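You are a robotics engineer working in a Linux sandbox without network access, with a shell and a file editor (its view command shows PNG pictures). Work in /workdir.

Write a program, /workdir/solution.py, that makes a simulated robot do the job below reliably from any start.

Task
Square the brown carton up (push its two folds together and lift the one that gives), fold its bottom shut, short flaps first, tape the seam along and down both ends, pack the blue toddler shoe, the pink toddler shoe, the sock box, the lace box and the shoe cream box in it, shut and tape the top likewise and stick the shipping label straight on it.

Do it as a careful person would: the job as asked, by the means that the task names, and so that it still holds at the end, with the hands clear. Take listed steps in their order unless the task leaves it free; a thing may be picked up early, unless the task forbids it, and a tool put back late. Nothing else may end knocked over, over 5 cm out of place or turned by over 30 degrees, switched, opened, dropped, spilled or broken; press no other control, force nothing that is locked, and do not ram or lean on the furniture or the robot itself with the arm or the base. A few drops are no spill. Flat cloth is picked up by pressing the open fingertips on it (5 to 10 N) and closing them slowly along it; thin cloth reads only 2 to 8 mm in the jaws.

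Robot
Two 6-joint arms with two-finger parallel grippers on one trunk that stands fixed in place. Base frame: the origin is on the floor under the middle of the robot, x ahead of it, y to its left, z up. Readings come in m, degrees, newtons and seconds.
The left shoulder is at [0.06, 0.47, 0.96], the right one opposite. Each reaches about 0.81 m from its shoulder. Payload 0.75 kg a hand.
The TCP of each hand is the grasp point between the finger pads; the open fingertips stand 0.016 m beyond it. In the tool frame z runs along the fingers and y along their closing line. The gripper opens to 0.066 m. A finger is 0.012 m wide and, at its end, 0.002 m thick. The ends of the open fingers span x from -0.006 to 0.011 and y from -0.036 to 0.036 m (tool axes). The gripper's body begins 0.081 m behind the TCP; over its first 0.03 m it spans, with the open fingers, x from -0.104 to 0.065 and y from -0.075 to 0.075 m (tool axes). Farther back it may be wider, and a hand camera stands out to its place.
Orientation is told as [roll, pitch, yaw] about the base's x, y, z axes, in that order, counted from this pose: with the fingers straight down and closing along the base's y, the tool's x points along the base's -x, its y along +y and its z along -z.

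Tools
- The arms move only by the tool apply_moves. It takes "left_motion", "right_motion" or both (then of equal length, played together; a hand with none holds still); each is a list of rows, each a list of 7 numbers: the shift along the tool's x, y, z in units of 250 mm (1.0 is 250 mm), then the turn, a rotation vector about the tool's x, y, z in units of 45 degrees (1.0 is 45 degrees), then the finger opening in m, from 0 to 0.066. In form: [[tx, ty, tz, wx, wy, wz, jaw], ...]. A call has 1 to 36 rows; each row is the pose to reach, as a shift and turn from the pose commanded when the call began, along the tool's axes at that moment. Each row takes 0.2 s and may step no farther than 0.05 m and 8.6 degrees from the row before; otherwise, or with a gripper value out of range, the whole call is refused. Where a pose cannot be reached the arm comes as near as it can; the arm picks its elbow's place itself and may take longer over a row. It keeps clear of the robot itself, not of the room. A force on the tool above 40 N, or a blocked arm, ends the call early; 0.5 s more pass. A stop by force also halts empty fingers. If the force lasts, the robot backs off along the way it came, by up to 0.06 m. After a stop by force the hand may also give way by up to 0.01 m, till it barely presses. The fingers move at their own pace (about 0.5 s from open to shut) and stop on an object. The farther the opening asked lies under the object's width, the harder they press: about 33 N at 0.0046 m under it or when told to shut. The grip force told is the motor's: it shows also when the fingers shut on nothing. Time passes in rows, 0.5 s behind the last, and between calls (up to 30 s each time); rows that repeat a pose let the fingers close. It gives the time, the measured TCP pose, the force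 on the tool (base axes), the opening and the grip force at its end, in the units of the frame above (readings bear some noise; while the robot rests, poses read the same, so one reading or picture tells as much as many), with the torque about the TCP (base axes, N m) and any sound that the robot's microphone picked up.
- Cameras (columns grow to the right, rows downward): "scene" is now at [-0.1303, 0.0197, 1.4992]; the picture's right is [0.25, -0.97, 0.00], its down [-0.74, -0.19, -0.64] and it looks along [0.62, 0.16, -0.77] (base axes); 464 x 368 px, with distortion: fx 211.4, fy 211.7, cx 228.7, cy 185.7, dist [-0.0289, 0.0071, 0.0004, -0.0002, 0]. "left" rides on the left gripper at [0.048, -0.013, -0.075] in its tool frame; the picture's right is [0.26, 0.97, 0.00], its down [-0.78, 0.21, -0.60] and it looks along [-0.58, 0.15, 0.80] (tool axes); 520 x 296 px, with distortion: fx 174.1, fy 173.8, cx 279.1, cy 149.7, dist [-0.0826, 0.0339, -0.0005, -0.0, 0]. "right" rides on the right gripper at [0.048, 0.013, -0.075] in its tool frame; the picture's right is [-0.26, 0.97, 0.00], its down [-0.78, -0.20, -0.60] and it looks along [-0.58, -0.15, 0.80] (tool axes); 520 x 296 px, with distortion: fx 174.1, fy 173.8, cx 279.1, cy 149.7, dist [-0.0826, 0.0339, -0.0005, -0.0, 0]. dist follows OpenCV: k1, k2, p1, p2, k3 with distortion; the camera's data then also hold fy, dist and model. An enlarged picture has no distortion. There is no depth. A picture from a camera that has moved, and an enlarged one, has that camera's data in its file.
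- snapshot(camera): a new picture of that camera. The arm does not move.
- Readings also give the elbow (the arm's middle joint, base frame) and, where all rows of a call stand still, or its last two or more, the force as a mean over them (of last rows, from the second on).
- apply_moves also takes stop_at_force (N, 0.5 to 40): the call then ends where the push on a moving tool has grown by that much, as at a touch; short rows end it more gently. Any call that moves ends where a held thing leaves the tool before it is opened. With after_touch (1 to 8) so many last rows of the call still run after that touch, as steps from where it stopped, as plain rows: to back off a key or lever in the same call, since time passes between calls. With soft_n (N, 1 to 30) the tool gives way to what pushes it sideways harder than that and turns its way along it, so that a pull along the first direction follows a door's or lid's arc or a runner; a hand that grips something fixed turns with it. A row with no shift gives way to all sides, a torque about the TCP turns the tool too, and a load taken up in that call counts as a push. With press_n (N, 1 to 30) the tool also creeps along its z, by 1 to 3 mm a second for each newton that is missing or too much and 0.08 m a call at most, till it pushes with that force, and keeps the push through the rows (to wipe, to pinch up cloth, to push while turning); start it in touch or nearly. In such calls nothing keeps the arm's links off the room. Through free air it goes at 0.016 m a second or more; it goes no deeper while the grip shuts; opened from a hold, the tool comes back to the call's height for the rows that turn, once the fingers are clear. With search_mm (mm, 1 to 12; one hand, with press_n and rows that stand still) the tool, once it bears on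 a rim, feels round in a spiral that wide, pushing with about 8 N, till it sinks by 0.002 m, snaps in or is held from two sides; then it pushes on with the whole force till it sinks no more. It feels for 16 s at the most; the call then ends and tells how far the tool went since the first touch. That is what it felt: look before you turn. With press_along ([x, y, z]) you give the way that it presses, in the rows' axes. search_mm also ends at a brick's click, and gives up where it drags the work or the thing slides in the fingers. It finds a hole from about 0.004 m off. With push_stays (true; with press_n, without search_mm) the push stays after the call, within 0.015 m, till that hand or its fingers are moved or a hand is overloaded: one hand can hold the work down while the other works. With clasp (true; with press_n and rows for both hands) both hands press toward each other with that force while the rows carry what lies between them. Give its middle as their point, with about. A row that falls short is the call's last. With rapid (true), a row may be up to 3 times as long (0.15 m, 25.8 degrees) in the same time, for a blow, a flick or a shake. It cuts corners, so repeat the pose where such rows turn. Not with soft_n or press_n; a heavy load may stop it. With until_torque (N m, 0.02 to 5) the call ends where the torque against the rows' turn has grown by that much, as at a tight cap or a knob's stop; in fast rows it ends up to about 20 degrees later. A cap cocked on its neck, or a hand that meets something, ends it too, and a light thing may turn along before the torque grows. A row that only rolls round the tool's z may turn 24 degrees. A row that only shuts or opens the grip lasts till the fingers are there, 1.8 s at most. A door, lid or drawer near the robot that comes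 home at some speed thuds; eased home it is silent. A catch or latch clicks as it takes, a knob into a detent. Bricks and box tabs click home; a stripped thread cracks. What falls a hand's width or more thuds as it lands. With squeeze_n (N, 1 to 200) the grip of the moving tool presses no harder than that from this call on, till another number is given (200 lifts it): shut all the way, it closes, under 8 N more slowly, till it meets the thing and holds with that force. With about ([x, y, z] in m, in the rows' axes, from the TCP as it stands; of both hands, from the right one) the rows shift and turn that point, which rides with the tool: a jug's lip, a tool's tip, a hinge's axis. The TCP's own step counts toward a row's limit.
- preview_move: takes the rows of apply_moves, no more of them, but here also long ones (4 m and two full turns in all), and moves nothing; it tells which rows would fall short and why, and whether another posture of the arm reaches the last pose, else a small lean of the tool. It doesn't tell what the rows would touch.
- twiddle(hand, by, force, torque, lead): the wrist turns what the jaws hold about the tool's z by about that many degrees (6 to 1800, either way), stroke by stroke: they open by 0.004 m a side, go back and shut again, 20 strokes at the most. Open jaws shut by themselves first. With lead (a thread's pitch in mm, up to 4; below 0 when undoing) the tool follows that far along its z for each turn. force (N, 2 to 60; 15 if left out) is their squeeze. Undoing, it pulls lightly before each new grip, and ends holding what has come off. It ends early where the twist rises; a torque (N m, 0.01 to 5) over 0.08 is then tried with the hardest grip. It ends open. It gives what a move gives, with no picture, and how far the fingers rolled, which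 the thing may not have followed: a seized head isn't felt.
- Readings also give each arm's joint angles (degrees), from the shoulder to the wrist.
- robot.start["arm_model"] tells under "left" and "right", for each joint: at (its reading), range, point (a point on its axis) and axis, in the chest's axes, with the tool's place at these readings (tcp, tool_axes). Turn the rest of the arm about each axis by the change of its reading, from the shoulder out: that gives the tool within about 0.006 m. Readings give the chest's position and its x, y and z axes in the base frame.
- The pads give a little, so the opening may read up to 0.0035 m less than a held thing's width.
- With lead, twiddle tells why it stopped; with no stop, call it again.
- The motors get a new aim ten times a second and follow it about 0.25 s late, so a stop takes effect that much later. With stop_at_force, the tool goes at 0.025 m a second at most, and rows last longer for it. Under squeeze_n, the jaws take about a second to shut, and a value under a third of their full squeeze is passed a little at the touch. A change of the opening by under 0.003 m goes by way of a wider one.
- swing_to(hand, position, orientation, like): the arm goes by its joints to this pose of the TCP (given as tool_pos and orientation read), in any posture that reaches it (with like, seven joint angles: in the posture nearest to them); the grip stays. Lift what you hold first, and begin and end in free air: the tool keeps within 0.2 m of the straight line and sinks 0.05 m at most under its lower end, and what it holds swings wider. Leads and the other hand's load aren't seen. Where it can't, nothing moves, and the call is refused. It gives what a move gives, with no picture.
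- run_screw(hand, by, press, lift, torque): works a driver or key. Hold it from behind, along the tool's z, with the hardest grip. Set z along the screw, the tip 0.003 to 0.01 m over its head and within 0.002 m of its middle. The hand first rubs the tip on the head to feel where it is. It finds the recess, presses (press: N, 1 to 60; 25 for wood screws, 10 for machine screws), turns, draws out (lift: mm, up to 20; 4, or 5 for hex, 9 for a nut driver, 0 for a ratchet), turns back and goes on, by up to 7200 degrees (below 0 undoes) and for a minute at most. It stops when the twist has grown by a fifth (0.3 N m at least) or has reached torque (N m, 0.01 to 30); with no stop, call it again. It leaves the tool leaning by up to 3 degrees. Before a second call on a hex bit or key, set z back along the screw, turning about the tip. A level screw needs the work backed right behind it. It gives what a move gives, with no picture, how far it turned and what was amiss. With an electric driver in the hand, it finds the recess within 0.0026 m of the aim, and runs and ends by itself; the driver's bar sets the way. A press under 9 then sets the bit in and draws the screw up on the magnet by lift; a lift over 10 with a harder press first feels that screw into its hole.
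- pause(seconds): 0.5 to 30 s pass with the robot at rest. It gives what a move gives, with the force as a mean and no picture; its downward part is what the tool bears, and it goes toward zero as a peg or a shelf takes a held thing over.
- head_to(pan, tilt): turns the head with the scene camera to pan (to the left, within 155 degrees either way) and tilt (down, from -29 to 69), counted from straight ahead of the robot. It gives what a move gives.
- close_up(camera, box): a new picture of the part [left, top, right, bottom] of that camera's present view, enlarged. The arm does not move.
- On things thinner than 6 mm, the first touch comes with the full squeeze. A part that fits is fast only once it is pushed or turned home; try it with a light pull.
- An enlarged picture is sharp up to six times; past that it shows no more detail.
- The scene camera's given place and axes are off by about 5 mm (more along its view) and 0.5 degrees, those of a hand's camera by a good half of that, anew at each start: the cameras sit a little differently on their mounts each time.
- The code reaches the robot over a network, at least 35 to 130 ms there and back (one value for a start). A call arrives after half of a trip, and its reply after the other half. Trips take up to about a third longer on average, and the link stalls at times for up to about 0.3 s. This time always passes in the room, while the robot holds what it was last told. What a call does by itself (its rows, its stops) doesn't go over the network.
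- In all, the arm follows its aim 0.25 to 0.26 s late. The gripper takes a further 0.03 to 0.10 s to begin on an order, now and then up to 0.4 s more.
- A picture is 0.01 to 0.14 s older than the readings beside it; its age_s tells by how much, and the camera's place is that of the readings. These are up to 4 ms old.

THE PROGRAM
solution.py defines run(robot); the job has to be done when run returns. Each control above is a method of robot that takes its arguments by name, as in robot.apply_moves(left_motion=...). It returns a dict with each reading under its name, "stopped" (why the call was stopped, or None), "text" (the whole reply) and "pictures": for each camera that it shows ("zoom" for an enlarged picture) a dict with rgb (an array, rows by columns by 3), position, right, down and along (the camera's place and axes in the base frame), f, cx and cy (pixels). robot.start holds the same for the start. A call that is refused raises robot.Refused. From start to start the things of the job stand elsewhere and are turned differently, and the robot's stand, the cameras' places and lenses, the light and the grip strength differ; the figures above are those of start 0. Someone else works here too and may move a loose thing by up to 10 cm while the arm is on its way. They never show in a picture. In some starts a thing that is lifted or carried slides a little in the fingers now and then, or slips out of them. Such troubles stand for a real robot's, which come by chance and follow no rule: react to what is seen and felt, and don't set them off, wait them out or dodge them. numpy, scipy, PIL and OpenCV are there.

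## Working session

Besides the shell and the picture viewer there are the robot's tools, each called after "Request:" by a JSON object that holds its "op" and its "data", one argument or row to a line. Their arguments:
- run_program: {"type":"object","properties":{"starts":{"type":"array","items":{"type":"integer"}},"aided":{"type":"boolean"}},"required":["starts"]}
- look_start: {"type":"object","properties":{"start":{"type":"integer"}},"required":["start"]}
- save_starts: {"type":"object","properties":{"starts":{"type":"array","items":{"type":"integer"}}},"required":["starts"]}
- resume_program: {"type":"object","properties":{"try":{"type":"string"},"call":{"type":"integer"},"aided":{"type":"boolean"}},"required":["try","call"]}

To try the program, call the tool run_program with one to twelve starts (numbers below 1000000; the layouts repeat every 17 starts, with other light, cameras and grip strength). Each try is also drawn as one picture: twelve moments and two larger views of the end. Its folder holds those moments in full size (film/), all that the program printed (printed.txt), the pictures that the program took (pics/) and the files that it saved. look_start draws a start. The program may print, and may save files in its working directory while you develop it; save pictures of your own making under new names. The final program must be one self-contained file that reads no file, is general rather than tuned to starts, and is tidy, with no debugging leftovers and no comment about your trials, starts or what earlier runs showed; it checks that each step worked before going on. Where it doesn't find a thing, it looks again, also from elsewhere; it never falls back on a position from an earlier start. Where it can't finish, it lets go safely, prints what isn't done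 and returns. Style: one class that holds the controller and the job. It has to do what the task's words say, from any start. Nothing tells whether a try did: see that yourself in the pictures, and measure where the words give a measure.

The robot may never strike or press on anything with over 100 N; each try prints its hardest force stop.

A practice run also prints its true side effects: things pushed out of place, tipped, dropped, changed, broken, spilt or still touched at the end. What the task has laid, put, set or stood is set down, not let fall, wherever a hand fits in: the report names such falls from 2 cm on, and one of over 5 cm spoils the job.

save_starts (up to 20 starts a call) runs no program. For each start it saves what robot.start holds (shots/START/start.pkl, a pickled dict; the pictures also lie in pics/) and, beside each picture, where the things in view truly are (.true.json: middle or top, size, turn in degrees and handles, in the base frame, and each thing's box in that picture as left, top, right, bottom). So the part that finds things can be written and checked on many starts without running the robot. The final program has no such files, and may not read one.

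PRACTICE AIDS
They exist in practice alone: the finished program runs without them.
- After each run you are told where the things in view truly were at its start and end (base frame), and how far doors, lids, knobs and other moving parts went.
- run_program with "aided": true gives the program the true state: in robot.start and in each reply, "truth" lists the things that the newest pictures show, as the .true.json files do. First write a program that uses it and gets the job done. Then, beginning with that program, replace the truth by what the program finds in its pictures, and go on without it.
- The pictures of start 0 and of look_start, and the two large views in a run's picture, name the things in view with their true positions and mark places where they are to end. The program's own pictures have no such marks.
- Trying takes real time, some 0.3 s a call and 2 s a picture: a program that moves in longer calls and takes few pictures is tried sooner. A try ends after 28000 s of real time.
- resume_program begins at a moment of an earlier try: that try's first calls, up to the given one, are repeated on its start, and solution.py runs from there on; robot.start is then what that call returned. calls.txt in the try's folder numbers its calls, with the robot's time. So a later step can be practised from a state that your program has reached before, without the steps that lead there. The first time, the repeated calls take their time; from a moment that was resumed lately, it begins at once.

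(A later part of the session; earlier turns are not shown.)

```bash
cd /workdir && sed -n 830,1260p base.py
```

```text
                return
            self.put_aside(min(crowding, key=lambda name: self.best_hold(name, self.places[name])[0] - 30 * name.endswith("shoe")))
        raise RuntimeError("the goods are still in the way")

    def pack(self, name, roll):
        """Lay a shoe heel first at the near end, or a box at the far end, with the hand rolled toward one side."""
        for other in list(GOODS)[list(GOODS).index(name):]:
            self.find(other)
        is_shoe = name.endswith("shoe")
        cost, hold = self.best_hold(name, self.places[name])
        if cost > 25 or is_shoe and hold[0]:
            self.put_aside(name)
            self.find(name)
        hold = self.pick(name)
        self.swing(right=tip(vec(0.38, -0.28, 1.0), aimed(30, 85)))
        box = self.find_box(0)
        axes = box.axes @ turn(Y, -roll) @ aimed(90, np.clip(hold[1], 88, 100) if is_shoe else 67)
        (c, s), side = cs(roll), 0.098 * (box.axes.T @ axes)[0, 2]
        y, z = (-0.058, 0.018 * c + 0.027 * abs(s)) if is_shoe else (0.073, 0.008 * c + 0.024 * abs(s))
        above = tip(within(box, side, y + (0.015 if is_shoe else -0.03), 0.135), axes)
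        self.move(right=above)
        self.settle("right")
        self.move(right=tip(within(box, side, y + (0.005 if is_shoe else -0.008), z - 0.06), axes), step=0.014)
        self.move(right=tip(within(box, side, y, z - 0.105), axes), step=0.005, stop_at_force=16)
        self.note("in")
        self.grip("right", min(0.066, self.width("right") + 0.012))
        self.move(right=above, step=0.015)
        self.park("right")
        del self.places[name]

    # ---- carton ----
    # A standing carton's place is the middle of its shut top; y runs along the seam, away from the right arm.

    def racking_place(self):
        """Where the left fold is to lie while the carton is squared, clear of the tape gun."""
        return Place(vec(0.39, np.clip(self.gun_home.p[1] - 0.26, 0.1, 0.22), TABLE), np.eye(3))

    def opening_place(self):
        """The nearest place of the flat carton at which the soft arms can push its folds together hard enough."""
        def give(hand, pose):
            q = reaching(hand, pose)
            return np.inf if q is None else np.linalg.norm(forward(hand, q + lag(hand, q, 0, pose))[0] - pose.p)

        fold = self.places["flat carton"]
        best = Place(vec(0.335, within(fold, 0, -0.1, 0)[1] + 0.1, TABLE), np.eye(3))
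        places = (partway(fold, best, t) for t in np.linspace(0, 1, 21))
        return next((p for p in places if max(give(*hold) for hold in self.on_folds(p, 0, 30).items()) < 0.054), best)

    def on_folds(self, fold, angle, force=0, out=0, up=0):
        """The fingertips on both folds, with the short walls raised by an angle; past square the left fold is lifted."""
        (c, s), tilt, pitch = cs(angle), turn(X, max(0, angle - 93) / 2), min(80, 128 - angle)
        left = tilt @ (0, 0.264 + out, self.floor["left"] + 0.01 * cs(pitch)[0])
        right = tilt @ (0, -0.169 * c - out, self.floor["right"] + 0.0015 + 0.162 * s)
        edge = vec(np.clip(0.3 - within(fold, 0, -0.427, 0)[0], 0, 0.028), -0.258, up)
        return {"left": tip(within(fold, *edge + left), fold.axes @ tilt @ aimed(-90, pitch), 0.044,
                            force * fold.axes @ (0, -0.85, -0.17)),
                "right": tip(within(fold, *edge + right), fold.axes @ aimed(90, 60), 0.044,
                             force * fold.axes @ unit(left - right + 0.03 * max(0, 1 - angle / 30) * Z))}

    def square_up(self):
        """Push the folds together, lift the right one and go well past square, since the board springs back."""
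        def go(*way, **options):
            self.move(**together([self.on_folds(*w) for w in way]), **options)
            self.note("folds")

        self.park(*HANDS)
        (fold, rack), goal = self.find_tube(), self.racking_place()
        start = 90 + rack
        if start < 10:
            fold, start = self.find("flat carton"), 0
        self.swing(**self.on_folds(fold, start, 0, 0.014, 0.12))
        self.move(**self.on_folds(fold, start, 0, 0.014, 0.03))
        self.settle(*HANDS)
        if not start:
            self.move(**self.on_folds(fold, 0, 0, 0.014, -0.006), step=0.005, hold=2)
            self.floor = {h: within(Place(*self.measured(h)), 0, 0, 0.016)[2] - TABLE for h in HANDS}
            print(np.round(list(self.floor.values()), 4))
        go((fold, start, 0, 0.014, 0.008), (fold, start, 0, 0.008), (fold, start), step=0.006)
        go((fold, start, 5), step=0.006)
        if not start:
            lay, fold = fold, self.opening_place()
            go(*[(partway(lay, fold, t), 0, 9) for t in np.linspace(0, 1, 5)], step=0.01)
            self.places["flat carton"] = fold
        opening = ((0, 0, 14), (0, 5, 24), (0, 13, 30), (0, 22, 26), (0.1, 32, 16), (0.2, 42, 9))
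        go((fold, start, 7), *[(partway(fold, goal, t), a, force) for t, a, force in opening if a >= start], step=0.006)
        angle = max(start, 42)
        go(*[(partway(fold, goal, t), angle, 7) for t in (0.4, 0.7, 1)], step=0.012)
        self.places["flat carton"] = goal
        go(*[(goal, a, 6) for a in np.linspace(angle, 93, 4)], step=0.012)
        go(*[(goal, a, 6) for a in (102, 111, 120)], step=0.012)
        go((goal, 130, 6), (goal, 137, 7), step=0.012)
        self.call("pause", seconds=15)
        go((goal, 125, 2), (goal, 110, 1), (goal, 93), step=0.012)
        go((goal, 85, 0, 0.004), (goal, 85, 0, 0.04, 0.03), (goal, 80, 0, 0.07, 0.2), step=0.015)
        demand(self.find_tube()[1] > -13, "the carton is not square")

    def stand_up(self):
        """Pinch the bottom's short flaps and stand the carton on its other end."""
        fold, rack = self.find_tube()
        start, goal = lying(fold, rack), Place(vec(0.345, 0.03, UPENDED.p[2]), turn(Z, -8))

        def pinch(t, jaw, out=0, up=0):
            place, (c, s) = partway(start, goal, t), cs(90 * t)
            place.p[2] = TABLE + 0.0885 * c + 0.198 * s + up
            return {h: tip(within(place, 0.045, 0.127 * g + 0.045 * cs(rack)[1], 0.05 + out),
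                           place.axes @ aimed(0, 112), jaw) for h, g in SIDE.items()}

        self.swing(**pinch(0, 0.06, 0.05, 0.13))
        self.move(**together([pinch(0, 0.06, 0.05), pinch(0, 0.06)]), step=0.015)
        self.move(**pinch(0, 0))
        self.note("pinch")
        demand(min(map(self.width, HANDS)) > 0.001, "a flap is not in the fingers")
        self.move(**together([pinch(t, 0, up=0.02) for t in np.linspace(0, 1, 10)]), step=0.02, spin=5)
        self.move(**pinch(1, 0, up=-0.003), step=0.006)
        self.note("stood")
        self.box = goal
        self.move(**pinch(1, 0.05))
        self.move(**pinch(1, 0.05, 0.06))

    def slide(self, goal):
        """Draw the open carton to another place by its upright short flaps."""
        def pinch(place, up, jaw):
            return {h: tip(within(place, 0, 0.131 * g, 0.048 + up), place.axes @ turn(X, -8 * g) @ DOWN, jaw)
                    for h, g in SIDE.items()}

        for _ in range(3):
            self.park(*HANDS)
            box = self.find_box(0)
            if close(box, goal, 0.015, 4.5):
                return
            self.swing(**pinch(box, 0.07, 0.05))
            for way in ([(box, 0, 0.05)], [(box, 0, 0)], [(partway(box, goal, i / 6), 0.003, 0) for i in range(7)],
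                        [(goal, 0, 0.04)], [(goal, 0.07, 0.04)]):
                self.move(**together([pinch(*w) for w in way]), step=0.014)
            self.box = goal
        raise RuntimeError("the carton does not follow the hands")

    def turn_over(self):
        """Clasp the carton by its ends, roll it upright in the air and set it down for packing."""
        box = self.find_box(90)
        start, goal = Place(box.p - 0.068 * Z, box.axes), Place(PACKING.p - 0.047 * Z, PACKING.axes)
        aloft = Place(vec(0.365, 0.08, 1.0), UPENDED.axes)

        def clasp(place, roll, pitch, force=0, out=0, up=0):
            right = place.axes @ aimed(90, pitch) @ turn(Z, roll)
            left = place.axes @ aimed(-72, pitch) @ turn(Z, 270 - roll)
            return {"right": Pose(within(place, 0, -0.13 - out, up) - right @ FINGERTIP, right, 0.066, force * place.axes[:, 1]),
                    "left": Pose(within(place, 0, 0.131 + out, up) - left @ FINGERTIP, left, 0, -force * place.axes[:, 1])}

        ready = clasp(start, 180, 36, 0, 0.04, 0.11)
        self.swing(left=ready["left"])
        self.swing(right=ready["right"], bend=-1)
        self.move(**clasp(start, 180, 36, 0, 0.02))
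        self.move(**together([clasp(start, 180, 36), clasp(start, 180, 36, 11)]), step=0.005)
        self.move(**together([clasp(start, 180, 30, 11, up=0.05)] + [clasp(aloft, r, 0, 11) for r in range(180, -1, -30)]),
                  step=0.015)
        self.note("rolled")
        self.move(**together([clasp(goal, 0, 30, 11, up=0.05), clasp(goal, 0, 34, 11)]), step=0.012)
        self.note("down")
        self.box = PACKING
        self.move(**together([clasp(goal, 0, 34), clasp(goal, 0, 34, 0, 0.012, 0.03), clasp(goal, 0, 34, 0, 0.05, 0.2)]), step=0.012)
        self.park(*HANDS)
        self.find_box(0)

    # ---- flaps ----

    def on_short_flap(self, box, out, x, angle, reach, force=0, up=0):
        """A point on the flap of the end that faces out, folded by an angle, and the push on it there."""
        c, s = cs(angle)
        normal = c * out + s * Z
        point = 0.127 * out + vec(x, 0, up - 0.0053) + reach * (c * Z - s * out) + 0.003 * normal
        return within(box, *point), -force * box.axes @ normal

    def on_short_flaps(self, box, *fold):
        touches = {h: self.on_short_flap(box, g * Y, 0.009 * (1 - g), *fold) for h, g in SIDE.items()}
        return {h: tip(point, box.axes @ aimed(-90 * SIDE[h], 50) @ turn(Z, -90), 0, push) for h, (point, push) in touches.items()}

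    def astride_corner(self, box, roll, *fold):
        """The left hand with one finger on the far short flap and the other outside the left long flap."""
        point, push = self.on_short_flap(box, Y, -0.055, *fold)
        axes = box.axes @ aimed(-92, 33) @ turn(Z, -roll)
        return Pose(point - axes @ (0.004, 0.036, 0.016), axes, 0.066, push + np.clip(roll / 7 - 7, 0, 5) * box.axes[:, 0])

    def on_long_flap(self, hand, x, z, inward=0, down=0):
        g = SIDE[hand]
        return tip(within(self.box, -g * x, 0.066 + 0.008 * g, z), self.box.axes @ aimed(52 - 78 * g, 40), 0,
                   self.box.axes @ (g * inward, 0, -down))

    def fold_long_flap(self, hand):
        way = ((0.09, 0.07), (0.08, 0.07, 4), (0.04, 0.054, 4, 2), (0.026, 0.03, 2, 6), (0.027, 0, 0, 16))
        self.swing(**{hand: self.on_long_flap(hand, 0.125, 0.13)})
        self.move(**{hand: self.on_long_flap(hand, 0.125, 0.07)})
        self.move(**{hand: [self.on_long_flap(hand, *w) for w in way]}, step=0.008)
        self.note(hand)

    def shut(self):
        """Fold the short flaps, then the long ones, and leave the right hand astride the seam."""
        box = self.box
        arc = ((0, 0.058, 0), (30, 0.058, 2), (60, 0.05, 4), (80, 0.045, 5), (104, 0.04, 6))
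        clear = self.on_short_flaps(box, 90, 0.01, 0, 0.12)
        self.swing(**self.on_short_flaps(box, -20, 0.06, 0, 0.06))
        self.move(**self.on_short_flaps(box, -20, 0.06))
        self.move(**together([self.on_short_flaps(box, *a) for a in arc]), step=0.008)
        self.note("shorts")
        self.move(clear["left"])
        self.swing(left=self.astride_corner(box, 35, 30, 0.03, 0, 0.09))
        self.move(self.astride_corner(box, 35, 30, 0.03))
        self.move([self.astride_corner(box, 35, *a) for a in ((55, 0.03, 2), (80, 0.029, 6), (100, 0.028, 17))], step=0.008)
        self.note("astride")
        self.move([self.astride_corner(box, roll, 100, 0.028, 20) for roll in (50, 65, 80, 95, 108)])
        self.note("rolled")
        self.move(right=clear["right"])
        box = self.find_box((95, 0, 90, 50))
        self.fold_long_flap("right")
        self.move([self.astride_corner(box, roll, 90, *w) for roll, *w in ((85, 0.028, 4), (65, 0.028, 0, 0.006), (65, -0.05, 0, 0.04))],
                  step=0.012)
        self.move(self.shifted("left", 0.09 * Z))
        self.note("out")
        self.find_box((90, 90, 90, 30))
        self.fold_long_flap("left")
        axes = self.aim["right"].axes
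        self.move(right=[self.shifted("right", jaw / 2 * axes[:, 1], jaw=jaw, push=-8 * Z) for jaw in np.linspace(0, 0.066, 9)])
        self.move(right=self.shifted("right", 0, push=-18 * Z))
        self.move([self.on_long_flap("left", x, z) for x, z in ((0.035, 0.02), (0.1, 0.12))])
        self.note("held")

    # ---- tape ----

    def gun_tilted(self, gun, angle, back, up=0, borne=0.7):
        """The left hand's pose with the gun's handle raised by an angle over its nose on the bench."""
        axes, (c, s) = gun.axes @ turn(Y, angle), cs(angle)
        grip = within(gun, *GUN_GRIP) + (0.2 * s + 0.019 * (c - 1) + up) * Z - back * gun.axes[:, 0]
        tool = axes @ self.held.axes.T
        return Pose(grip + axes @ (GUN_ROLLER - GUN_GRIP) - tool @ self.held.p, tool, 0, borne * GUN_WEIGHT)

    def gun_at(self, box, y, z, lean, push=(0, 0), x=0):
        """The left hand's pose that puts the roller there, with the gun leaning along the seam."""
        axes = box.axes @ turn(X, -lean) @ np.column_stack([-Z, -Y, -X]) @ self.held.axes.T
        push = box.axes @ (0, *push)
        return eased("left", Pose(within(box, x, y, z) - axes @ self.held.p, axes, 0, push + GUN_WEIGHT,
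                                  np.cross(axes @ self.held.p, push + 1.5 * Z)), self.held.p)

    def find_roller(self):
        """Look how the gun sits in the fingers."""
        self.settle("left")
        p, axes = self.measured("left")
        pivot, last = p + axes @ within(self.held, *GUN_GRIP - GUN_ROLLER), axes @ self.held.axes
        view = self.look(pivot - last @ GUN_GRIP, 0.42)

        def model(x):
            turned = last @ Rot.from_rotvec(x[3:] / 2, degrees=True).as_matrix()
            return GUN, Place(pivot + last @ x[:3] / 1000 - turned @ GUN_GRIP, turned)

        gun = model(fit(view, model, [vec(0, 0, 0, 0, a, 0) for a in (-30, 0, 30)], vec(2, 20, 3, 2, 0.1, 2)))[1]
        demand(convincing(view, GUN, gun), "the tape gun is not in the fingers")
        self.held = Place(axes.T @ (within(gun, *GUN_ROLLER) - p), axes.T @ gun.axes)

    def grip_gun(self, slant):
        def over(gun, up):
            return Pose(within(gun, *GUN_GRIP) + up * Z, gun.axes @ slant, 0.054)

        def go_to(gun):
            self.swing(left=over(gun, 0.22))
            self.move(over(gun, 0.05))

        gun = self.approach("left", "tape gun", go_to)
        self.move(over(gun, 0), step=0.01)
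        self.grip("left", 0)
        demand(0.018 < self.width("left") < 0.027, "the tape gun's handle is not in the fingers")
        return gun

    def slide_gun(self, goal):
        """Draw the gun over the bench to a place, unless it lies there."""
        for _ in range(3):
            self.park("left")
            gun = self.find("tape gun")
            if close(gun, goal, 0.025, 7):
                return
            gun = self.grip_gun(DOWN)
            places = [partway(gun, goal, t) for t in (0.33, 0.67, 1)]
            self.move([Pose(within(place, *GUN_GRIP), place.axes @ DOWN) for place in places], step=0.012, spin=4)
            self.places["tape gun"] = goal
            self.grip("left", 0.054)
            self.move(self.shifted("left", 0.15 * Z))
        raise RuntimeError("the tape gun does not follow the hand")

    def fetch_gun(self):
        """Take the gun backhanded; for that its nose has to point well to the left of the arm."""
        x, y, _ = self.gun_home.p - SHOULDER["left"]
        self.slide_gun(Place(self.gun_home.p, turn(Z, np.degrees(np.arctan2(y, x)) + 22)))
        gun = self.grip_gun(GUN_SLANT)
        self.held = Place(GUN_SLANT.T @ (GUN_ROLLER - GUN_GRIP), GUN_SLANT.T)
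        way = ((15, 0.01), (30, 0.02), (45, 0.03), (58, 0.04), (70, 0.047), (70, 0.047, 0.05))
        self.move([self.gun_tilted(gun, *w) for w in way], step=0.015)
        return gun

    def lay_gun_down(self, gun):
        self.move(self.gun_tilted(gun, 70, 0.047, 0.05, 1))
        way = ((62, 0.03, 0.02), (62, 0.03, 0.004), (50, 0.07, 0.004), (38, 0.1, 0.004), (25, 0.1, 0.004), (12, 0, 0.004), (0, 0, 0, 0))
        self.move([self.gun_tilted(gun, *w) for w in way], step=0.015)
        self.grip("left", 0.054)
        self.move(left=self.shifted("left", 0.25 * Z))

    def press_roller(self, y, z, lean):
        """Lean the roller on an end of the carton as hard as the grip bears; tell what push that takes."""
        self.move(self.gun_at(self.box, y * 1.08, z, lean), step=0.008)
        free = self.width("left")
        for push in np.arange(0, 20, 1.5) * -np.sign(y):
            self.move(self.gun_at(self.box, y, z, lean, (push, 0)), step=0.005)
            twist = abs(self.box.axes[:, 0] @ self.reading["left_wrist_torque"])
            print(f"({push} {twist:.2f} {1000 * (self.width('left') - free):.1f})", end="")
            if self.width("left") - free > 0.0018 or twist > 0.95:
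                break
        self.note("pressed", self.box)
        return push

    def tape(self):
        def roll(*way, step=0.005):
            self.move(left=[self.gun_at(box, *w) for w in way], step=step, spin=4 if step < 0.01 else 6)
            self.note("roll", box)

        gun, box = self.fetch_gun(), self.box
        roll((0.2, 0.03, 10, (0, 0), -0.08), step=0.025)
        self.find_roller()
        box = self.find_box(90)
        roll((0.22, 0.06, -30, (0, 0), -0.08), step=0.025)
        self.find_roller()
        roll((0.08, 0.07, -15, (0, 0), -0.08), (-0.11, 0.07, -15, (0, 0), -0.08), (-0.165, 0.04, -10), (-0.16, -0.045, -8), step=0.025)
        push = self.press_roller(-0.141, -0.048, -8)
        roll((-0.141, 0.002, -8, (push, 0)))
        roll((-0.14, 0.013, -10, (push * 0.7, 0)), (-0.134, 0.017, -12, (push * 0.4, 0)))
        roll((-0.122, 0.0125, -15, (2, -6)), (-0.098, 0.0125, -18, (2, -7)))
        aside = tip(within(box, 0.062, 0, 0.02), box.axes @ aimed(140, 40), 0)
        self.move(right=[self.shifted("right", 0.02 * Z, push=0 * Z), aside, aside._replace(p=aside.p - 0.02 * Z, push=-18 * Z)])
        roll((-0.06, 0.0125, 0, (1, -7)), (0, 0.012, 20, (0, -7)))
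        roll((0.11, 0.012, 45, (0, -7)))
        roll((0.128, 0.012, 55, (0, -6)), (0.143, 0.012, 65), (0.146, 0.002, 75))
        push = self.press_roller(0.141, -0.008, 75)
        roll((0.141, -0.05, 75, (push, 0)))
        roll(*[(0.141, -0.052, lean, (push * 0.6, 0)) for lean in (62, 52, 42, 32, 22)])
        roll((0.16, -0.045, 22), (0.17, 0.02, 15), (0.2, 0.03, 10, (0, 0), -0.08), step=0.025)
        self.find_roller()
        self.move(right=self.shifted("right", 0.1 * Z, push=0 * Z))
        self.lay_gun_down(gun)
        self.park(*HANDS)
        self.note("taped")

    # ---- label ----

    def turn_aside(self):
        """Push the taped carton round, away from the label's feeder."""
        box = self.find_box(90)
        way = [tip(within(box, *point), box.axes @ aimed(-20, 65), 0) for point in (
            (-0.115, 0.08, 0.08), (-0.115, 0.08, -0.04), (-0.04, 0.1, -0.04), (0.05, 0.09, -0.04), (0.03, 0.11, -0.04),
            (0.03, 0.11, 0.08))]
        self.swing(left=way[0])
        self.move(way[1:], step=0.012)
        self.park("left")

    def stick_label(self):
        def pinch(place, x, z, pitch, jaw=0):
            return tip(within(place, x, 0, z), place.axes @ aimed(0, pitch) @ turn(Z, -90), jaw)

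        def dab(x, y, up=0, force=0):
            return tip(within(spot, x, y, up), box.axes @ aimed(180, 50), 0, -force * Z)

        def go_to(label):
            self.swing(left=pinch(label, -0.08, 0.14, 10, 0.03), bend=-1)
            self.move(pinch(label, -0.08, 0, 30, 0.03))

        self.find("label")
        box = self.find_box(90)
        label = self.approach("left", "label", go_to)
        self.move(pinch(label, -0.044, 0.002, 30, 0.03), step=0.008)
        self.grip("left", 0)
        self.move([pinch(label, -0.06, 0.02, 30), pinch(label, -0.1, 0.05, 25), pinch(label, -0.14, 0.15, 10)], step=0.01)
        spot = Place(within(box, -0.0435, 0, 0), box.axes @ turn(Z, 90))
        self.move(pinch(spot, -0.045, 0.09, 10))
        self.settle("left")
        self.look(spot.p + 0.07 * Z, 0.3)
        self.move([pinch(spot, -0.045, 0.055, 18), pinch(spot, -0.042, 0.03, 28), pinch(spot, -0.042, 0.015, 35)], step=0.008)
        self.swing(right=dab(0.035, 0, 0.1))
        self.move(right=[dab(0.035, 0, 0.01), dab(0.035, 0, 0.004, 8)], step=0.012)
        self.grip("left", 0.014)
        self.move([pinch(spot, -0.08, 0.018, 35, 0.014), pinch(spot, -0.14, 0.08, 35, 0.014)], step=0.008)
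        self.park("left")
        self.move(right=dab(0.035, 0, 0.025))
        for y, x in product((0, -0.026, 0.026), (0.045, 0.015, -0.015, -0.045)):
            self.move(right=[dab(x, y, 0.025), dab(x, y, 0.004), dab(x, y, 0.004, 8)], step=0.012)
            self.move(right=dab(x, y, 0.025))
        self.park("right")
        self.look(spot.p, 0.3)

    # ---- the job ----

    def steps(self):
        """What is to be done, in order: (words, method, arguments)."""
        return [("check the cameras and arms", self.calibrate),
                ("make room", self.make_room),
                ("square the carton up", self.square_up),
                ("stand it on end", self.stand_up),
                ("slide", self.slide, UPENDED),
                ("shut", self.shut),
                ("tape", self.tape),
                ("turn it upright", self.turn_over),
                *[(f"pack the {name}", self.pack, name, roll) for name, roll in zip(GOODS, (22, -22, -30, 0, 30))],
                ("slide", self.slide, CLOSING),
                ("shut", self.shut),
                ("tape", self.tape),
                ("put the tape gun back", lambda: self.slide_gun(self.gun_home)),
                ("turn the carton aside", self.turn_aside),
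                ("stick the label on", self.stick_label)]
```

```bash
cd /workdir && cat dev.py
```

```text
import sys,os,time,pickle,glob,json
import numpy as np, cv2, warnings; warnings.simplefilter("ignore")
from base import *
from lib import proj,ray,onz,loadpic
np.set_printoptions(precision=3,suppress=True,linewidth=160)
class DevMix:
    n=0; truth={}; seen={}
    def __init__(s,robot):
        s.extra=('scene' not in robot.start.get('pictures',{}))+('left_tool_pos' not in robot.start)
        if 'scene' not in robot.start.get('pictures',{}): robot.start.setdefault('pictures',{}).update(robot.snapshot(camera='scene')['pictures'])
        if 'left_tool_pos' not in robot.start: robot.start.update({k:v for k,v in robot.pause(seconds=0.5).items() if k!='pictures'})
        super().__init__(robot)
    def call(s,name,**k):
        r=super().call(name,**k); s.n+=1
        if r.get('truth'): s.truth={t['name']:t for t in r['truth']}; s.seen={**s.seen,**s.truth}
        if r.get('stopped'): print('STOP',s.n,r['stopped'][:90])
        for k,v in r.items():
            if 'reach' in k or 'sound' in k or 'hear' in k: print('!!',s.n,k[:10],str(v)[:110])
        if 'left_tool_pos' in r and not getattr(s.robot,'dry',0)==1:
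            with open('state.pkl','ab') as f: pickle.dump((r['time_s'],{k:v for k,v in s.__dict__.items() if k not in('robot','reading','sc','scene','extra')},{k:v for k,v in r.items() if k not in('pictures',)}),f)
        return r
    def look(s,point,width,*a):
        v=super().look(point,width,*a)
        if getattr(s.robot,'dry',0)!=1:
            with open('views.pkl','ab') as f: pickle.dump(dict(n=s.n,who=sys._getframe(1).f_code.co_name,view=tuple(v),truth=s.truth,q={h:s.joints(h) for h in HANDS},held=tuple(s.held or ()),box=tuple(s.box or ()),point=point),f)
        return v
    def restore(s,run,call):
        s.__dict__.update(state_at(run,call)[1]); s.n=call+s.extra; s.aim={h:Pose(*a) for h,a in s.aim.items()}
    def rep(s,tag='',hs=HANDS):
        o=f"[{s.n}] {tag}"
        for h in hs:
            p,R=s.measured(h)
            o+=f" {h[0]}{p} e{np.round((p-s.aim[h][0])*1e3).astype(int)} F{np.round(s.force(h)).astype(int)} w{s.width(h)}"
        print(' '.join(o.split()))
    def tru(s,tag='',names=('brown carton','brown carton inside')):
        T=s.truth; o=[]
        for n,t in sorted(T.items()):
            if 'now' in t and abs(t['now'])>0.6: o.append(''.join(w[0] for w in n.split()[2:])+f"={t['now']:.0f}")
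        for n in names:
            if n in T: o.append(f"{n.split()[-1]}{T[n].get('centre',T[n].get('top'))} y{T[n]['yaw']:.0f} t{T[n].get('tilt','')}")
        print(f'[{s.n}]',tag,' '.join(o))
    def snap(s,cam='scene'): return s.call('snapshot',camera=cam)['pictures'][cam]
    def at(s,P,size,cam='scene'):
        P=np.asarray(P,float)
        if cam=='scene':
            if not hasattr(s,'sc'): s.sc=s.snap()
            pic=s.sc; W,H=464,368
        else:
            p,R=s.measured(cam); g=SIDE[cam]
            pic=dict(position=p+R@vec(0.048,-0.013*g,-0.075),right=R@vec(0.26*g,0.97,0),down=R@vec(-0.78,0.21*g,-0.6),along=R@vec(-0.58,0.15*g,0.8),f=174.1,cx=279.1,cy=149.7); W,H=520,296
        u,v=proj(pic,P); w=min(size/2/np.linalg.norm(P-pic['position'])*pic['f'],W/2-1); h=w*H/W
        u=np.clip(u,w,W-w); v=np.clip(v,h,H-h)
        return s.call('close_up',camera=cam,box=[int(b) for b in (u-w,v-h,u+w,v+h)])['pictures']['zoom']
class Dev(DevMix,Packer): pass
def states(run):
    o=[]
    with open(rundir(run)+'/state.pkl','rb') as f:
        try:
            while True: o.append(pickle.load(f))
        except EOFError: return o
class Dry:
    dry=1
    class Refused(Exception): pass
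    def __init__(s,start=14,reading=None):
        s.start=pickle.load(open(f'/workdir/shots/{start}/start.pkl','rb')); s.start.update(reading or {}); s.start={k:v for k,v in s.start.items() if k!='heard' and 'reach' not in k}; s.start['stopped']=None; s.r=dict(s.start)
    ymax=0
    def put(s,h,p,R,q):
        if h=='left': s.ymax=max(s.ymax,0.5+0.3*np.sin(np.radians(-q[1]))*np.sin(np.radians(q[0])),(p+HAND@R.T)[:,1].max(),forward(h,q)[2][4][0][1]+0.04)
        s.r=dict(s.r); s.r[h+'_tool_pos']=list(p); s.r[h+'_orientation']=Rot.from_matrix(R@DOWN).as_euler('xyz',degrees=True); s.r[h+'_joint angles']=np.insert(q,2,0)
    def swing_to(s,hand,position,orientation,like):
        q=np.delete(like,2); s.put(hand,*forward(hand,q)[:2],q); print('  swing',hand[0],q.astype(int)); return s.r
    def apply_moves(s,**k):
        for h in HANDS:
            if h+'_motion' in k:
                p0=np.array(s.r[h+'_tool_pos']); R0=Rot.from_euler('xyz',s.r[h+'_orientation'],degrees=True).as_matrix()@DOWN; q=np.delete(s.r[h+'_joint angles'],2)
                for w in np.array(k[h+'_motion']):
                    p=p0+R0@w[:3]*0.25; R=R0@Rot.from_rotvec(w[3:6]*45,degrees=True).as_matrix(); q=nearest(h,p,R,q)
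                s.put(h,p,R,q); s.r[h+'_gripper_width']=w[6]
                if os.environ.get('Q'): print('  q',h[0],q.astype(int))
        return s.r
    def pause(s,**k): return s.r
    def head_to(s,**k): return dict(s.r,pictures=s.start['pictures'])
    def snapshot(s,camera): return {'pictures':s.start['pictures']}
    def close_up(s,camera,box): return {'pictures':{'zoom':s.start['pictures'][camera]}}
def true_carton(T):
    """middle, axes (length toward the left wall, front->back, bottom->top), rack angle"""
    g=lambda n:T.get('brown carton '+n)
    W={w:g(w+' wall') for w in ('left','right','back') if g(w+' wall')}
    phi=[180-t['now'] if w=='back' else t['now'] for w,t in W.items()]
    phi=phi[0] if phi else 90.
    c,s=cs(phi); d=vec(-c,s,0); n=vec(s,c,0)
    A=[];B=[]
    loc={'left':0.125*X,'right':-0.125*X,'back':0.085*d,'front':-0.085*d}; out={'left':n,'right':-n,'back':Y,'front':-Y}
    for w,t in W.items(): A.append(loc[w]+0.00175*out[w]);B.append(t['centre'])
    for w in loc:
        for e,sg in (('bottom',-1),('top',1)):
            t=g(f'{w} {e} flap')
            if t:
                a=loc[w]+0.00175*out[w]+sg*Z*(0.052 if w in('left','right') else 0.0555); ax=np.cross(sg*Z,-out[w])
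                for k in (-0.08,0.08): A.append(a+k*ax); B.append(vec(*t['pivot'])+k*vec(*t['axis']))
    A=np.array(A);B=np.array(B)
    R=Rot.align_vectors(B-B.mean(0),A-A.mean(0))[0].as_matrix(); p=B.mean(0)-R@A.mean(0)
    return p,R,phi,np.abs(A@R.T+p-B).max()
def _tc(s,tag=''):
    try:
        p,R,phi,e=true_carton(s.truth)
        s.tru(f"{tag} c{p} yaw{np.degrees(np.arctan2(-R[0,0],R[1,0])):.0f} ax{np.round(R[:,2],2)}",()); return p,R
    except Exception as e: print('no truth'); return vec(0.36,0.1,0.88),np.column_stack([Y,X,-Z])
DevMix.tc=_tc
def both(L): return {h:[o[h] for o in L] for h in L[0]}
def state_at(run,call):
    L=[l.split() for l in open(rundir(run)+'/calls.txt')]
    later=sum(int(l[0])>call and l[3] not in('snapshot','close_up') for l in L)-(L[-1][3]=='head_to')
    return states(run)[-1-later]
def rundir(run): return glob.glob('/workdir/runs/%03d*'%run)[0] if isinstance(run,int) else '/workdir/runs/'+run
def dry(run,call): return Dry(int(rundir(run).split('start')[1])%17,state_at(run,call)[2])
def _see(b,t,p=1,C=vec(0.38,0.08,0.92),size=0.6):
    if p: b.at(C,size)
    b.rep(); c,R=b.tc(t); return c,turn(Z,np.degrees(np.arctan2(-R[0,0],R[1,0])))
DevMix.see=_see
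def true_gun(T):
    t=T['red tape gun']; c=vec(*t['centre']); d=vec(*t['handles'][0])-c; best=[]
    def res(x):
        R=Rot.from_rotvec(x).as_matrix()
        return np.r_[(R@vec(-0.0933,-0.017,0)-d)*1000,np.degrees(np.arccos(np.clip(R[2,2],-1,1)))-t['tilt'],(np.abs(R[2])@t['size']-np.ptp(t['foot_top_z']))*500]
    return c,res
def _tg(b,tag='',guess=None):
    if 'red tape gun' not in b.truth or isinstance(b.robot,Dry): return
    c,res=true_gun(b.truth); p,T=b.measured('left')
    r=least_squares(res,Rot.from_matrix(T@b.held[1]).as_rotvec()); R=Rot.from_rotvec(r.x).as_matrix(); P=c+R@vec(0.141,-0.05,0)
    print(' '.join(f"[{b.n}] {tag} roller{P} u{R[:,0].round(2)} w{R[:,2].round(2)} inhand{(T.T@(P-p)*1000).round()} {Rot.from_matrix(DOWN.T@T.T@R).as_rotvec(degrees=True).round()} fit{r.cost:.0f}".split()))
    return T.T@(P-p),T.T@R
DevMix.tg=_tg
def _gunkit(b,c,A):
    top=c+0.0573*Z
    def gun(y,z,lean=0,F=(0,0),x=0):
        T=A@turn(X,-lean)@np.column_stack([-Z,-Y,-X])@b.held[1].T
        return Pose(top+A@vec(x,y,z)-T@b.held[0],T,0,3.5*Z+A@vec(0,*F),np.cross(T@b.held[0],A@vec(0,*F)+1.5*Z))
    def see(t,y=-0.12,z=-0.01,p=1,size=0.22):
        if p: b.at(top+A@vec(0,y,z),size)
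        if isinstance(b.robot,Dry) or 'red tape gun' not in b.truth: return b.held
        cc,R,phi,_=true_carton(b.truth); g,res=true_gun(b.truth); p,T=b.measured('left'); B=turn(Z,np.degrees(np.arctan2(-R[0,0],R[1,0])))
        W=Rot.from_rotvec(least_squares(res,Rot.from_matrix(T@b.held[1]).as_rotvec()).x).as_matrix(); P=g+W@vec(0.141,-0.05,0); u=B.T@W[:,0]
        fl=[t['now'] for n,t in b.truth.items() if 'flap' in n and ('front' in n or 'back' in n) and t['now']>20]
        print(' '.join(f"[{b.n}] {t} roller{(B.T@(P-cc-0.0573*Z)*1000).round()} lean{np.degrees(np.arctan2(-u[1],-u[2])):.0f} side{np.degrees(np.arcsin(u[0])):.0f} inhand{(T.T@(P-p)*1000).round()} e{(A.T@(p-b.aim['left'].p)*1000).round()} F{(A.T@b.force('left')).round()} M{(A.T@b.reading['left_wrist_torque']).round(1)} w{b.width('left')} box{(A.T@(cc-c)*1000).round()} {fl}".replace('. ',' ').replace('.]',']').split()))
        return T.T@(P-p),T.T@W
    return gun,see
DevMix.gunkit=_gunkit
def _cal14(b):
    b.offset={'left':vec(-1.6,-0.4,0.3,3.5,3.2,0),'right':vec(0.5,0,-0.1,0.5,0.8,0)}
    for h in HANDS:
        q=nearest(h,*b.aim[h][:2],b.joints(h)); p,R,_=forward(h,q+b.offset[h]); b.aim[h]=b.aim[h]._replace(p=p,axes=R)
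DevMix.cal14=_cal14
M14=vec(5,5.5,-5.2,-0.4,-0.6,-0.5)
def loadview(f,mount=np.zeros(6)):
    d=json.load(open(f[:-4]+'.json')); ax=Rot.from_matrix(np.column_stack([d[k] for k in ('right','down','along')])).as_matrix()
    return remounted(View(cv2.imread(f)[...,::-1].copy(),vec(*d['position']),ax,d['f'],vec(d['cx'],d['cy'])),mount)
def ortho(v,c,R,w,h,k=2000):
    g=np.stack(np.meshgrid(np.arange(-w/2,w/2,1/k),np.arange(h/2,-h/2,-1/k)),-1)
    return cv2.remap(v.rgb,project(v,c+g@R[:,:2].T).astype('f'),None,1)
def grid(im,k=2000,d=0.02):
    h,w=im.shape[:2]; im=im.copy()
    for i in range(-20,21):
        col=(0,255,0) if i==0 else (0,160,255); x=int(w/2+i*d*k); y=int(h/2+i*d*k)
        if 0<=x<w: im[::4,x]=col
        if 0<=y<h: im[y,::4]=col
    return im
def save(im): cv2.imwrite('/workdir/pics/a.png',np.ascontiguousarray(im[...,::-1]))

def fmt(x): return ' '.join(str(x).replace('. ',' ').replace('.]',']').split()).replace('[ ','[')
class TruthMix:
    def tbox(b):
        if any('flap' in n for n in b.truth): b.lastc=true_carton(b.truth)
        c,R,phi,_=b.lastc; y=R[:,0]*np.sign(R[1,0]+R[0,0]); return Place(c+0.0573*Z,turn(Z,np.degrees(np.arctan2(-y[0],y[1])))),R,phi
    def tgun(b):
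        g,res=true_gun(b.truth); p,T=b.measured('left')
        W=Rot.from_rotvec(least_squares(res,Rot.from_matrix(T@b.held[1]).as_rotvec()).x).as_matrix(); return g+W@GUN_ROLLER,W
    def note(b,tag,box=None):
        if isinstance(b.robot,Dry): print(' ',tag,b.joints('left').astype(int),b.joints('right').astype(int)); return
        b.at(vec(0.38,0.1,0.88),0.6); o=f'[{b.n}] {tag}'
        try:
            B,R,phi=b.tbox(); t=f" box{(B.p*1000).round()} {heading(B):.0f} tilt{np.degrees(np.arccos(abs(R[2,2]))):.0f} rack{phi:.0f} "
            e='top' if R[2,2]>0 else 'bottom'; t+=' '.join(f"{w[0]}{b.truth[n]['now']:.0f}" for w in ('left','right','front','back') if (n:=f'brown carton {w} {e} flap') in b.truth)
            o+=t*(t!=getattr(b,'lastt','')); b.lastt=t
        except Exception: B=Place(0*X,np.eye(3))
        for h in HANDS[:1 if box else 2]: o+=f" {h[0].upper()} e{(B.axes.T@(b.measured(h)[0]-b.aim[h].p)*1000).round()} F{(B.axes.T@b.force(h)).round()} w{b.width(h)*1000:.0f}"
        if box and 'red tape gun' in b.truth:
            P,W=b.tgun(); u=B.axes.T@W[:,0]; p,T=b.measured('left')
            o+=f" roller{(B.axes.T@(P-B.p)*1000).round()} lean{np.degrees(np.arctan2(-u[1],-u[2])):.0f} side{np.degrees(np.arcsin(u[0])):.0f} inhand{(T.T@(P-p)*1000).round()} M{(B.axes.T@b.reading['left_wrist_torque'])[0]:.2f} w{b.width('left')*1000:.1f}"
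        print(fmt(o))
class Stub:
    def find_gun(b):
        if isinstance(b.robot,Dry): return Place(vec(0.479,0.416,0.769),turn(Z,10))
        b.snap(); t=b.seen.get('red tape gun',dict(centre=(0.479,0.416,0.769),yaw=10)); return Place(vec(*t['centre']),turn(Z,t['yaw']))
    def find_roller(b):
        if isinstance(b.robot,Dry): return b.held
        b.snap(); P,W=b.tgun(); p,T=b.measured('left'); return Place(T.T@(P-p),T.T@W)
    def find_label(b):
        if isinstance(b.robot,Dry): return Place(vec(0.685,0.235,0.815),np.eye(3))
        b.snap(); t=b.seen['shipping label']; return Place(vec(*t['centre']),turn(Z,t['yaw']+90))
    def show(b,label):
        if isinstance(b.robot,Dry): return b.note('label')
        b.at(b.aim['left'].p+0.04*b.aim['left'].axes[:,2],0.3); t=b.truth.get('shipping label',{})
        print(fmt(f"[{b.n}] tip{b.measured('left')[0]+0.016*b.measured('left')[1][:,2]} F{b.force('left').round()} w{b.width('left')} {t.get('centre')} y{t.get('yaw')} t{t.get('tilt')} {t.get('foot_top_z')}"))
    def find_box(b,guess):
        if isinstance(b.robot,Dry): return guess
        b.at(guess.p,0.6); return b.tbox()[0]
class Aided(Stub,TruthMix,DevMix,Packer): pass

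def guarded(f):
    def g(robot):
        try: f(robot)
        except Exception as e:
            import traceback; print('ERR',repr(e)[:300],[f'{x.name}:{x.lineno}' for x in traceback.extract_tb(e.__traceback__)][1:])
    return g

def views(run):
    o=[]
    with open(rundir(run)+'/views.pkl','rb') as f:
        try:
            while True: o.append(pickle.load(f)); o[-1]['view']=View(*o[-1]['view'])
        except EOFError: return o
PAL=dict(other=(0,255,255),bench=(150,150,150),white=(255,255,255),dark=(0,0,0),violet=(90,0,160),blue=(80,160,255),pink=(255,150,200),brown=(150,110,50),tape=(255,170,0),red=(255,0,0),orange=(255,90,0),yellow=(255,255,0),green=(0,200,0),hidden=(0,70,70),grey=(80,80,80))
def paint(v): return np.array([PAL[k] for k in KINDS],np.uint8)[v.kinds]
def overlay(v,parts,P,im=None):
    im=(v.rgb if im is None else im).copy()
    for p in parts: cv2.polylines(im,[cv2.convexHull((16*project(v,P.p+p.corners@P.axes.T)).astype(np.int32))],True,(0,255,0),1,cv2.LINE_AA,4)
    return im
def sheet(ims,cols,w):
    ims=[cv2.resize(i,(w,int(w*.8)),interpolation=cv2.INTER_AREA) for i in ims]; ims+=[ims[0]*0]*(-len(ims)%cols)
    save(np.vstack([np.hstack(ims[i:i+cols]) for i in range(0,len(ims),cols)]))

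TN={'blue shoe':'blue toddler shoe','pink shoe':'pink toddler shoe','label':'shipping label','tape gun':'red tape gun','flat carton':'brown carton inside'}
def tplace(T,name):
    t=T.get(TN.get(name,name))
    if not t: return None
    A=turn(Z,t['yaw']+90*(name.endswith('box') or name in('label','flat carton')))
    c=vec(*t['top'])+A@vec(0.05,0.126,0) if 'carton' in name else vec(*t['centre'])
    return Place(vec(*c[:2],THINGS[name].height),A)
def ps(P): return fmt(f"{(P.p[:2]*1000).round()} {heading(P):.0f}")
class Log(TruthMix,DevMix,Packer):
    """real perception; prints how it compares with the truth (aided runs)"""
    def note(b,tag,*a):
        if tag not in b.quiet: super().note(tag,*a)
    quiet=('shorts','astride','pinch','stood','out','right','left')
    def note_glance(b,name,view,place):
        l=b.places[name]; print(' glance',fmt(((place.p-l.p)[:2]*1000).round()),round(angle_between(place.axes,l.axes)),fmt(np.round(likeness(view,THINGS[name].parts,place),2)))
    def find(b,name):
        P=super().find(name); T=tplace(b.truth,name)
        if T and (np.linalg.norm(P.p-T.p)>0.012 or abs((heading(P)-heading(T)+90)%180-90)>6): print(f'[{b.n}] OFF',name,ps(P),'true',ps(T))
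        return P
    def pick(b,name):
        print(f'[{b.n}] pick',name,ps(b.places[name]),fmt('%.0f %s'%b.best_hold(name,b.places[name]))); return super().pick(name)
    def free_place(b,*a): P=super().free_place(*a); print(' to',ps(P)); return P
    def find_tube(b): P,r=super().find_tube(); print(' tube',ps(P),round(r)); return P,r
    def find_box(b,f):
        P=super().find_box(f); o=''
        if any('flap' in n for n in b.truth): o=ps(b.tbox()[0])
        print(' box',ps(P),'true',o); return P
    def find_roller(b):
        super().find_roller(); o=''
        if 'red tape gun' in b.truth: P,W=b.tgun(); p,T=b.measured('left'); o=f"{(T.T@(P-p)*1000).round()} {angle_between(W,T@b.held.axes):.0f}"
        print(fmt(f' held {(b.held.p*1000).round()} true {o}'))
class DryJob(Log):
    def calibrate(b): b.park(*HANDS)
    def look(b,*a): return None
    def approach(b,h,name,go): go(b.places[name]); return b.places[name]
    def width(b,h): return 0.022
    def note(b,*a):
        if os.environ.get('Q'): super().note(*a)
    def find(b,name):
        if name not in b.places: b.places[name]=tplace(b.T,name)
        return b.places[name]
    def find_tube(b): b.k=getattr(b,'k',-1)+1; return b.places['flat carton'],(-88,-6)[min(b.k,1)]
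    def find_box(b,f): return b.box
    def turn_aside(b): super().turn_aside(); b.box=Place(vec(0.445,0.012,0.855),turn(Z,-84))
    def find_roller(b): pass
    def free_place(b,*a):
        b.look=lambda *a:b.room; P=super().free_place(*a); del b.look; return P
def job(robot,first=0,last=99,AT=None,extra=None):
    import contextlib,traceback
    b=Log(robot); err=None
    if AT: b.restore(*AT)
    for h in HANDS: robot.start['pictures'].setdefault(h,dict(rgb=np.zeros((296,520,3))))
    with open('log.txt','w',buffering=1) as o, contextlib.redirect_stdout(o):
        try:
            for i,(w,f,*a) in list(enumerate(b.steps()))[first:last+1]:
                print(f'== {i} {w} @{b.n}'); f(*a)
            if extra: extra(b)
        except Exception as e: err=f"ERR {repr(e)[:200]} {[f'{x.name}:{x.lineno}' for x in traceback.extract_tb(e.__traceback__)][1:]}"; print(err)
    print((err or 'END')[:60],b.n)
rd=lambda f:cv2.imread(f)[...,::-1].copy()
zooms=lambda r:sorted(glob.glob(rundir(r)+'/pics/*zoom.png'),key=lambda f:int(os.path.basename(f).split('_')[0]))
```

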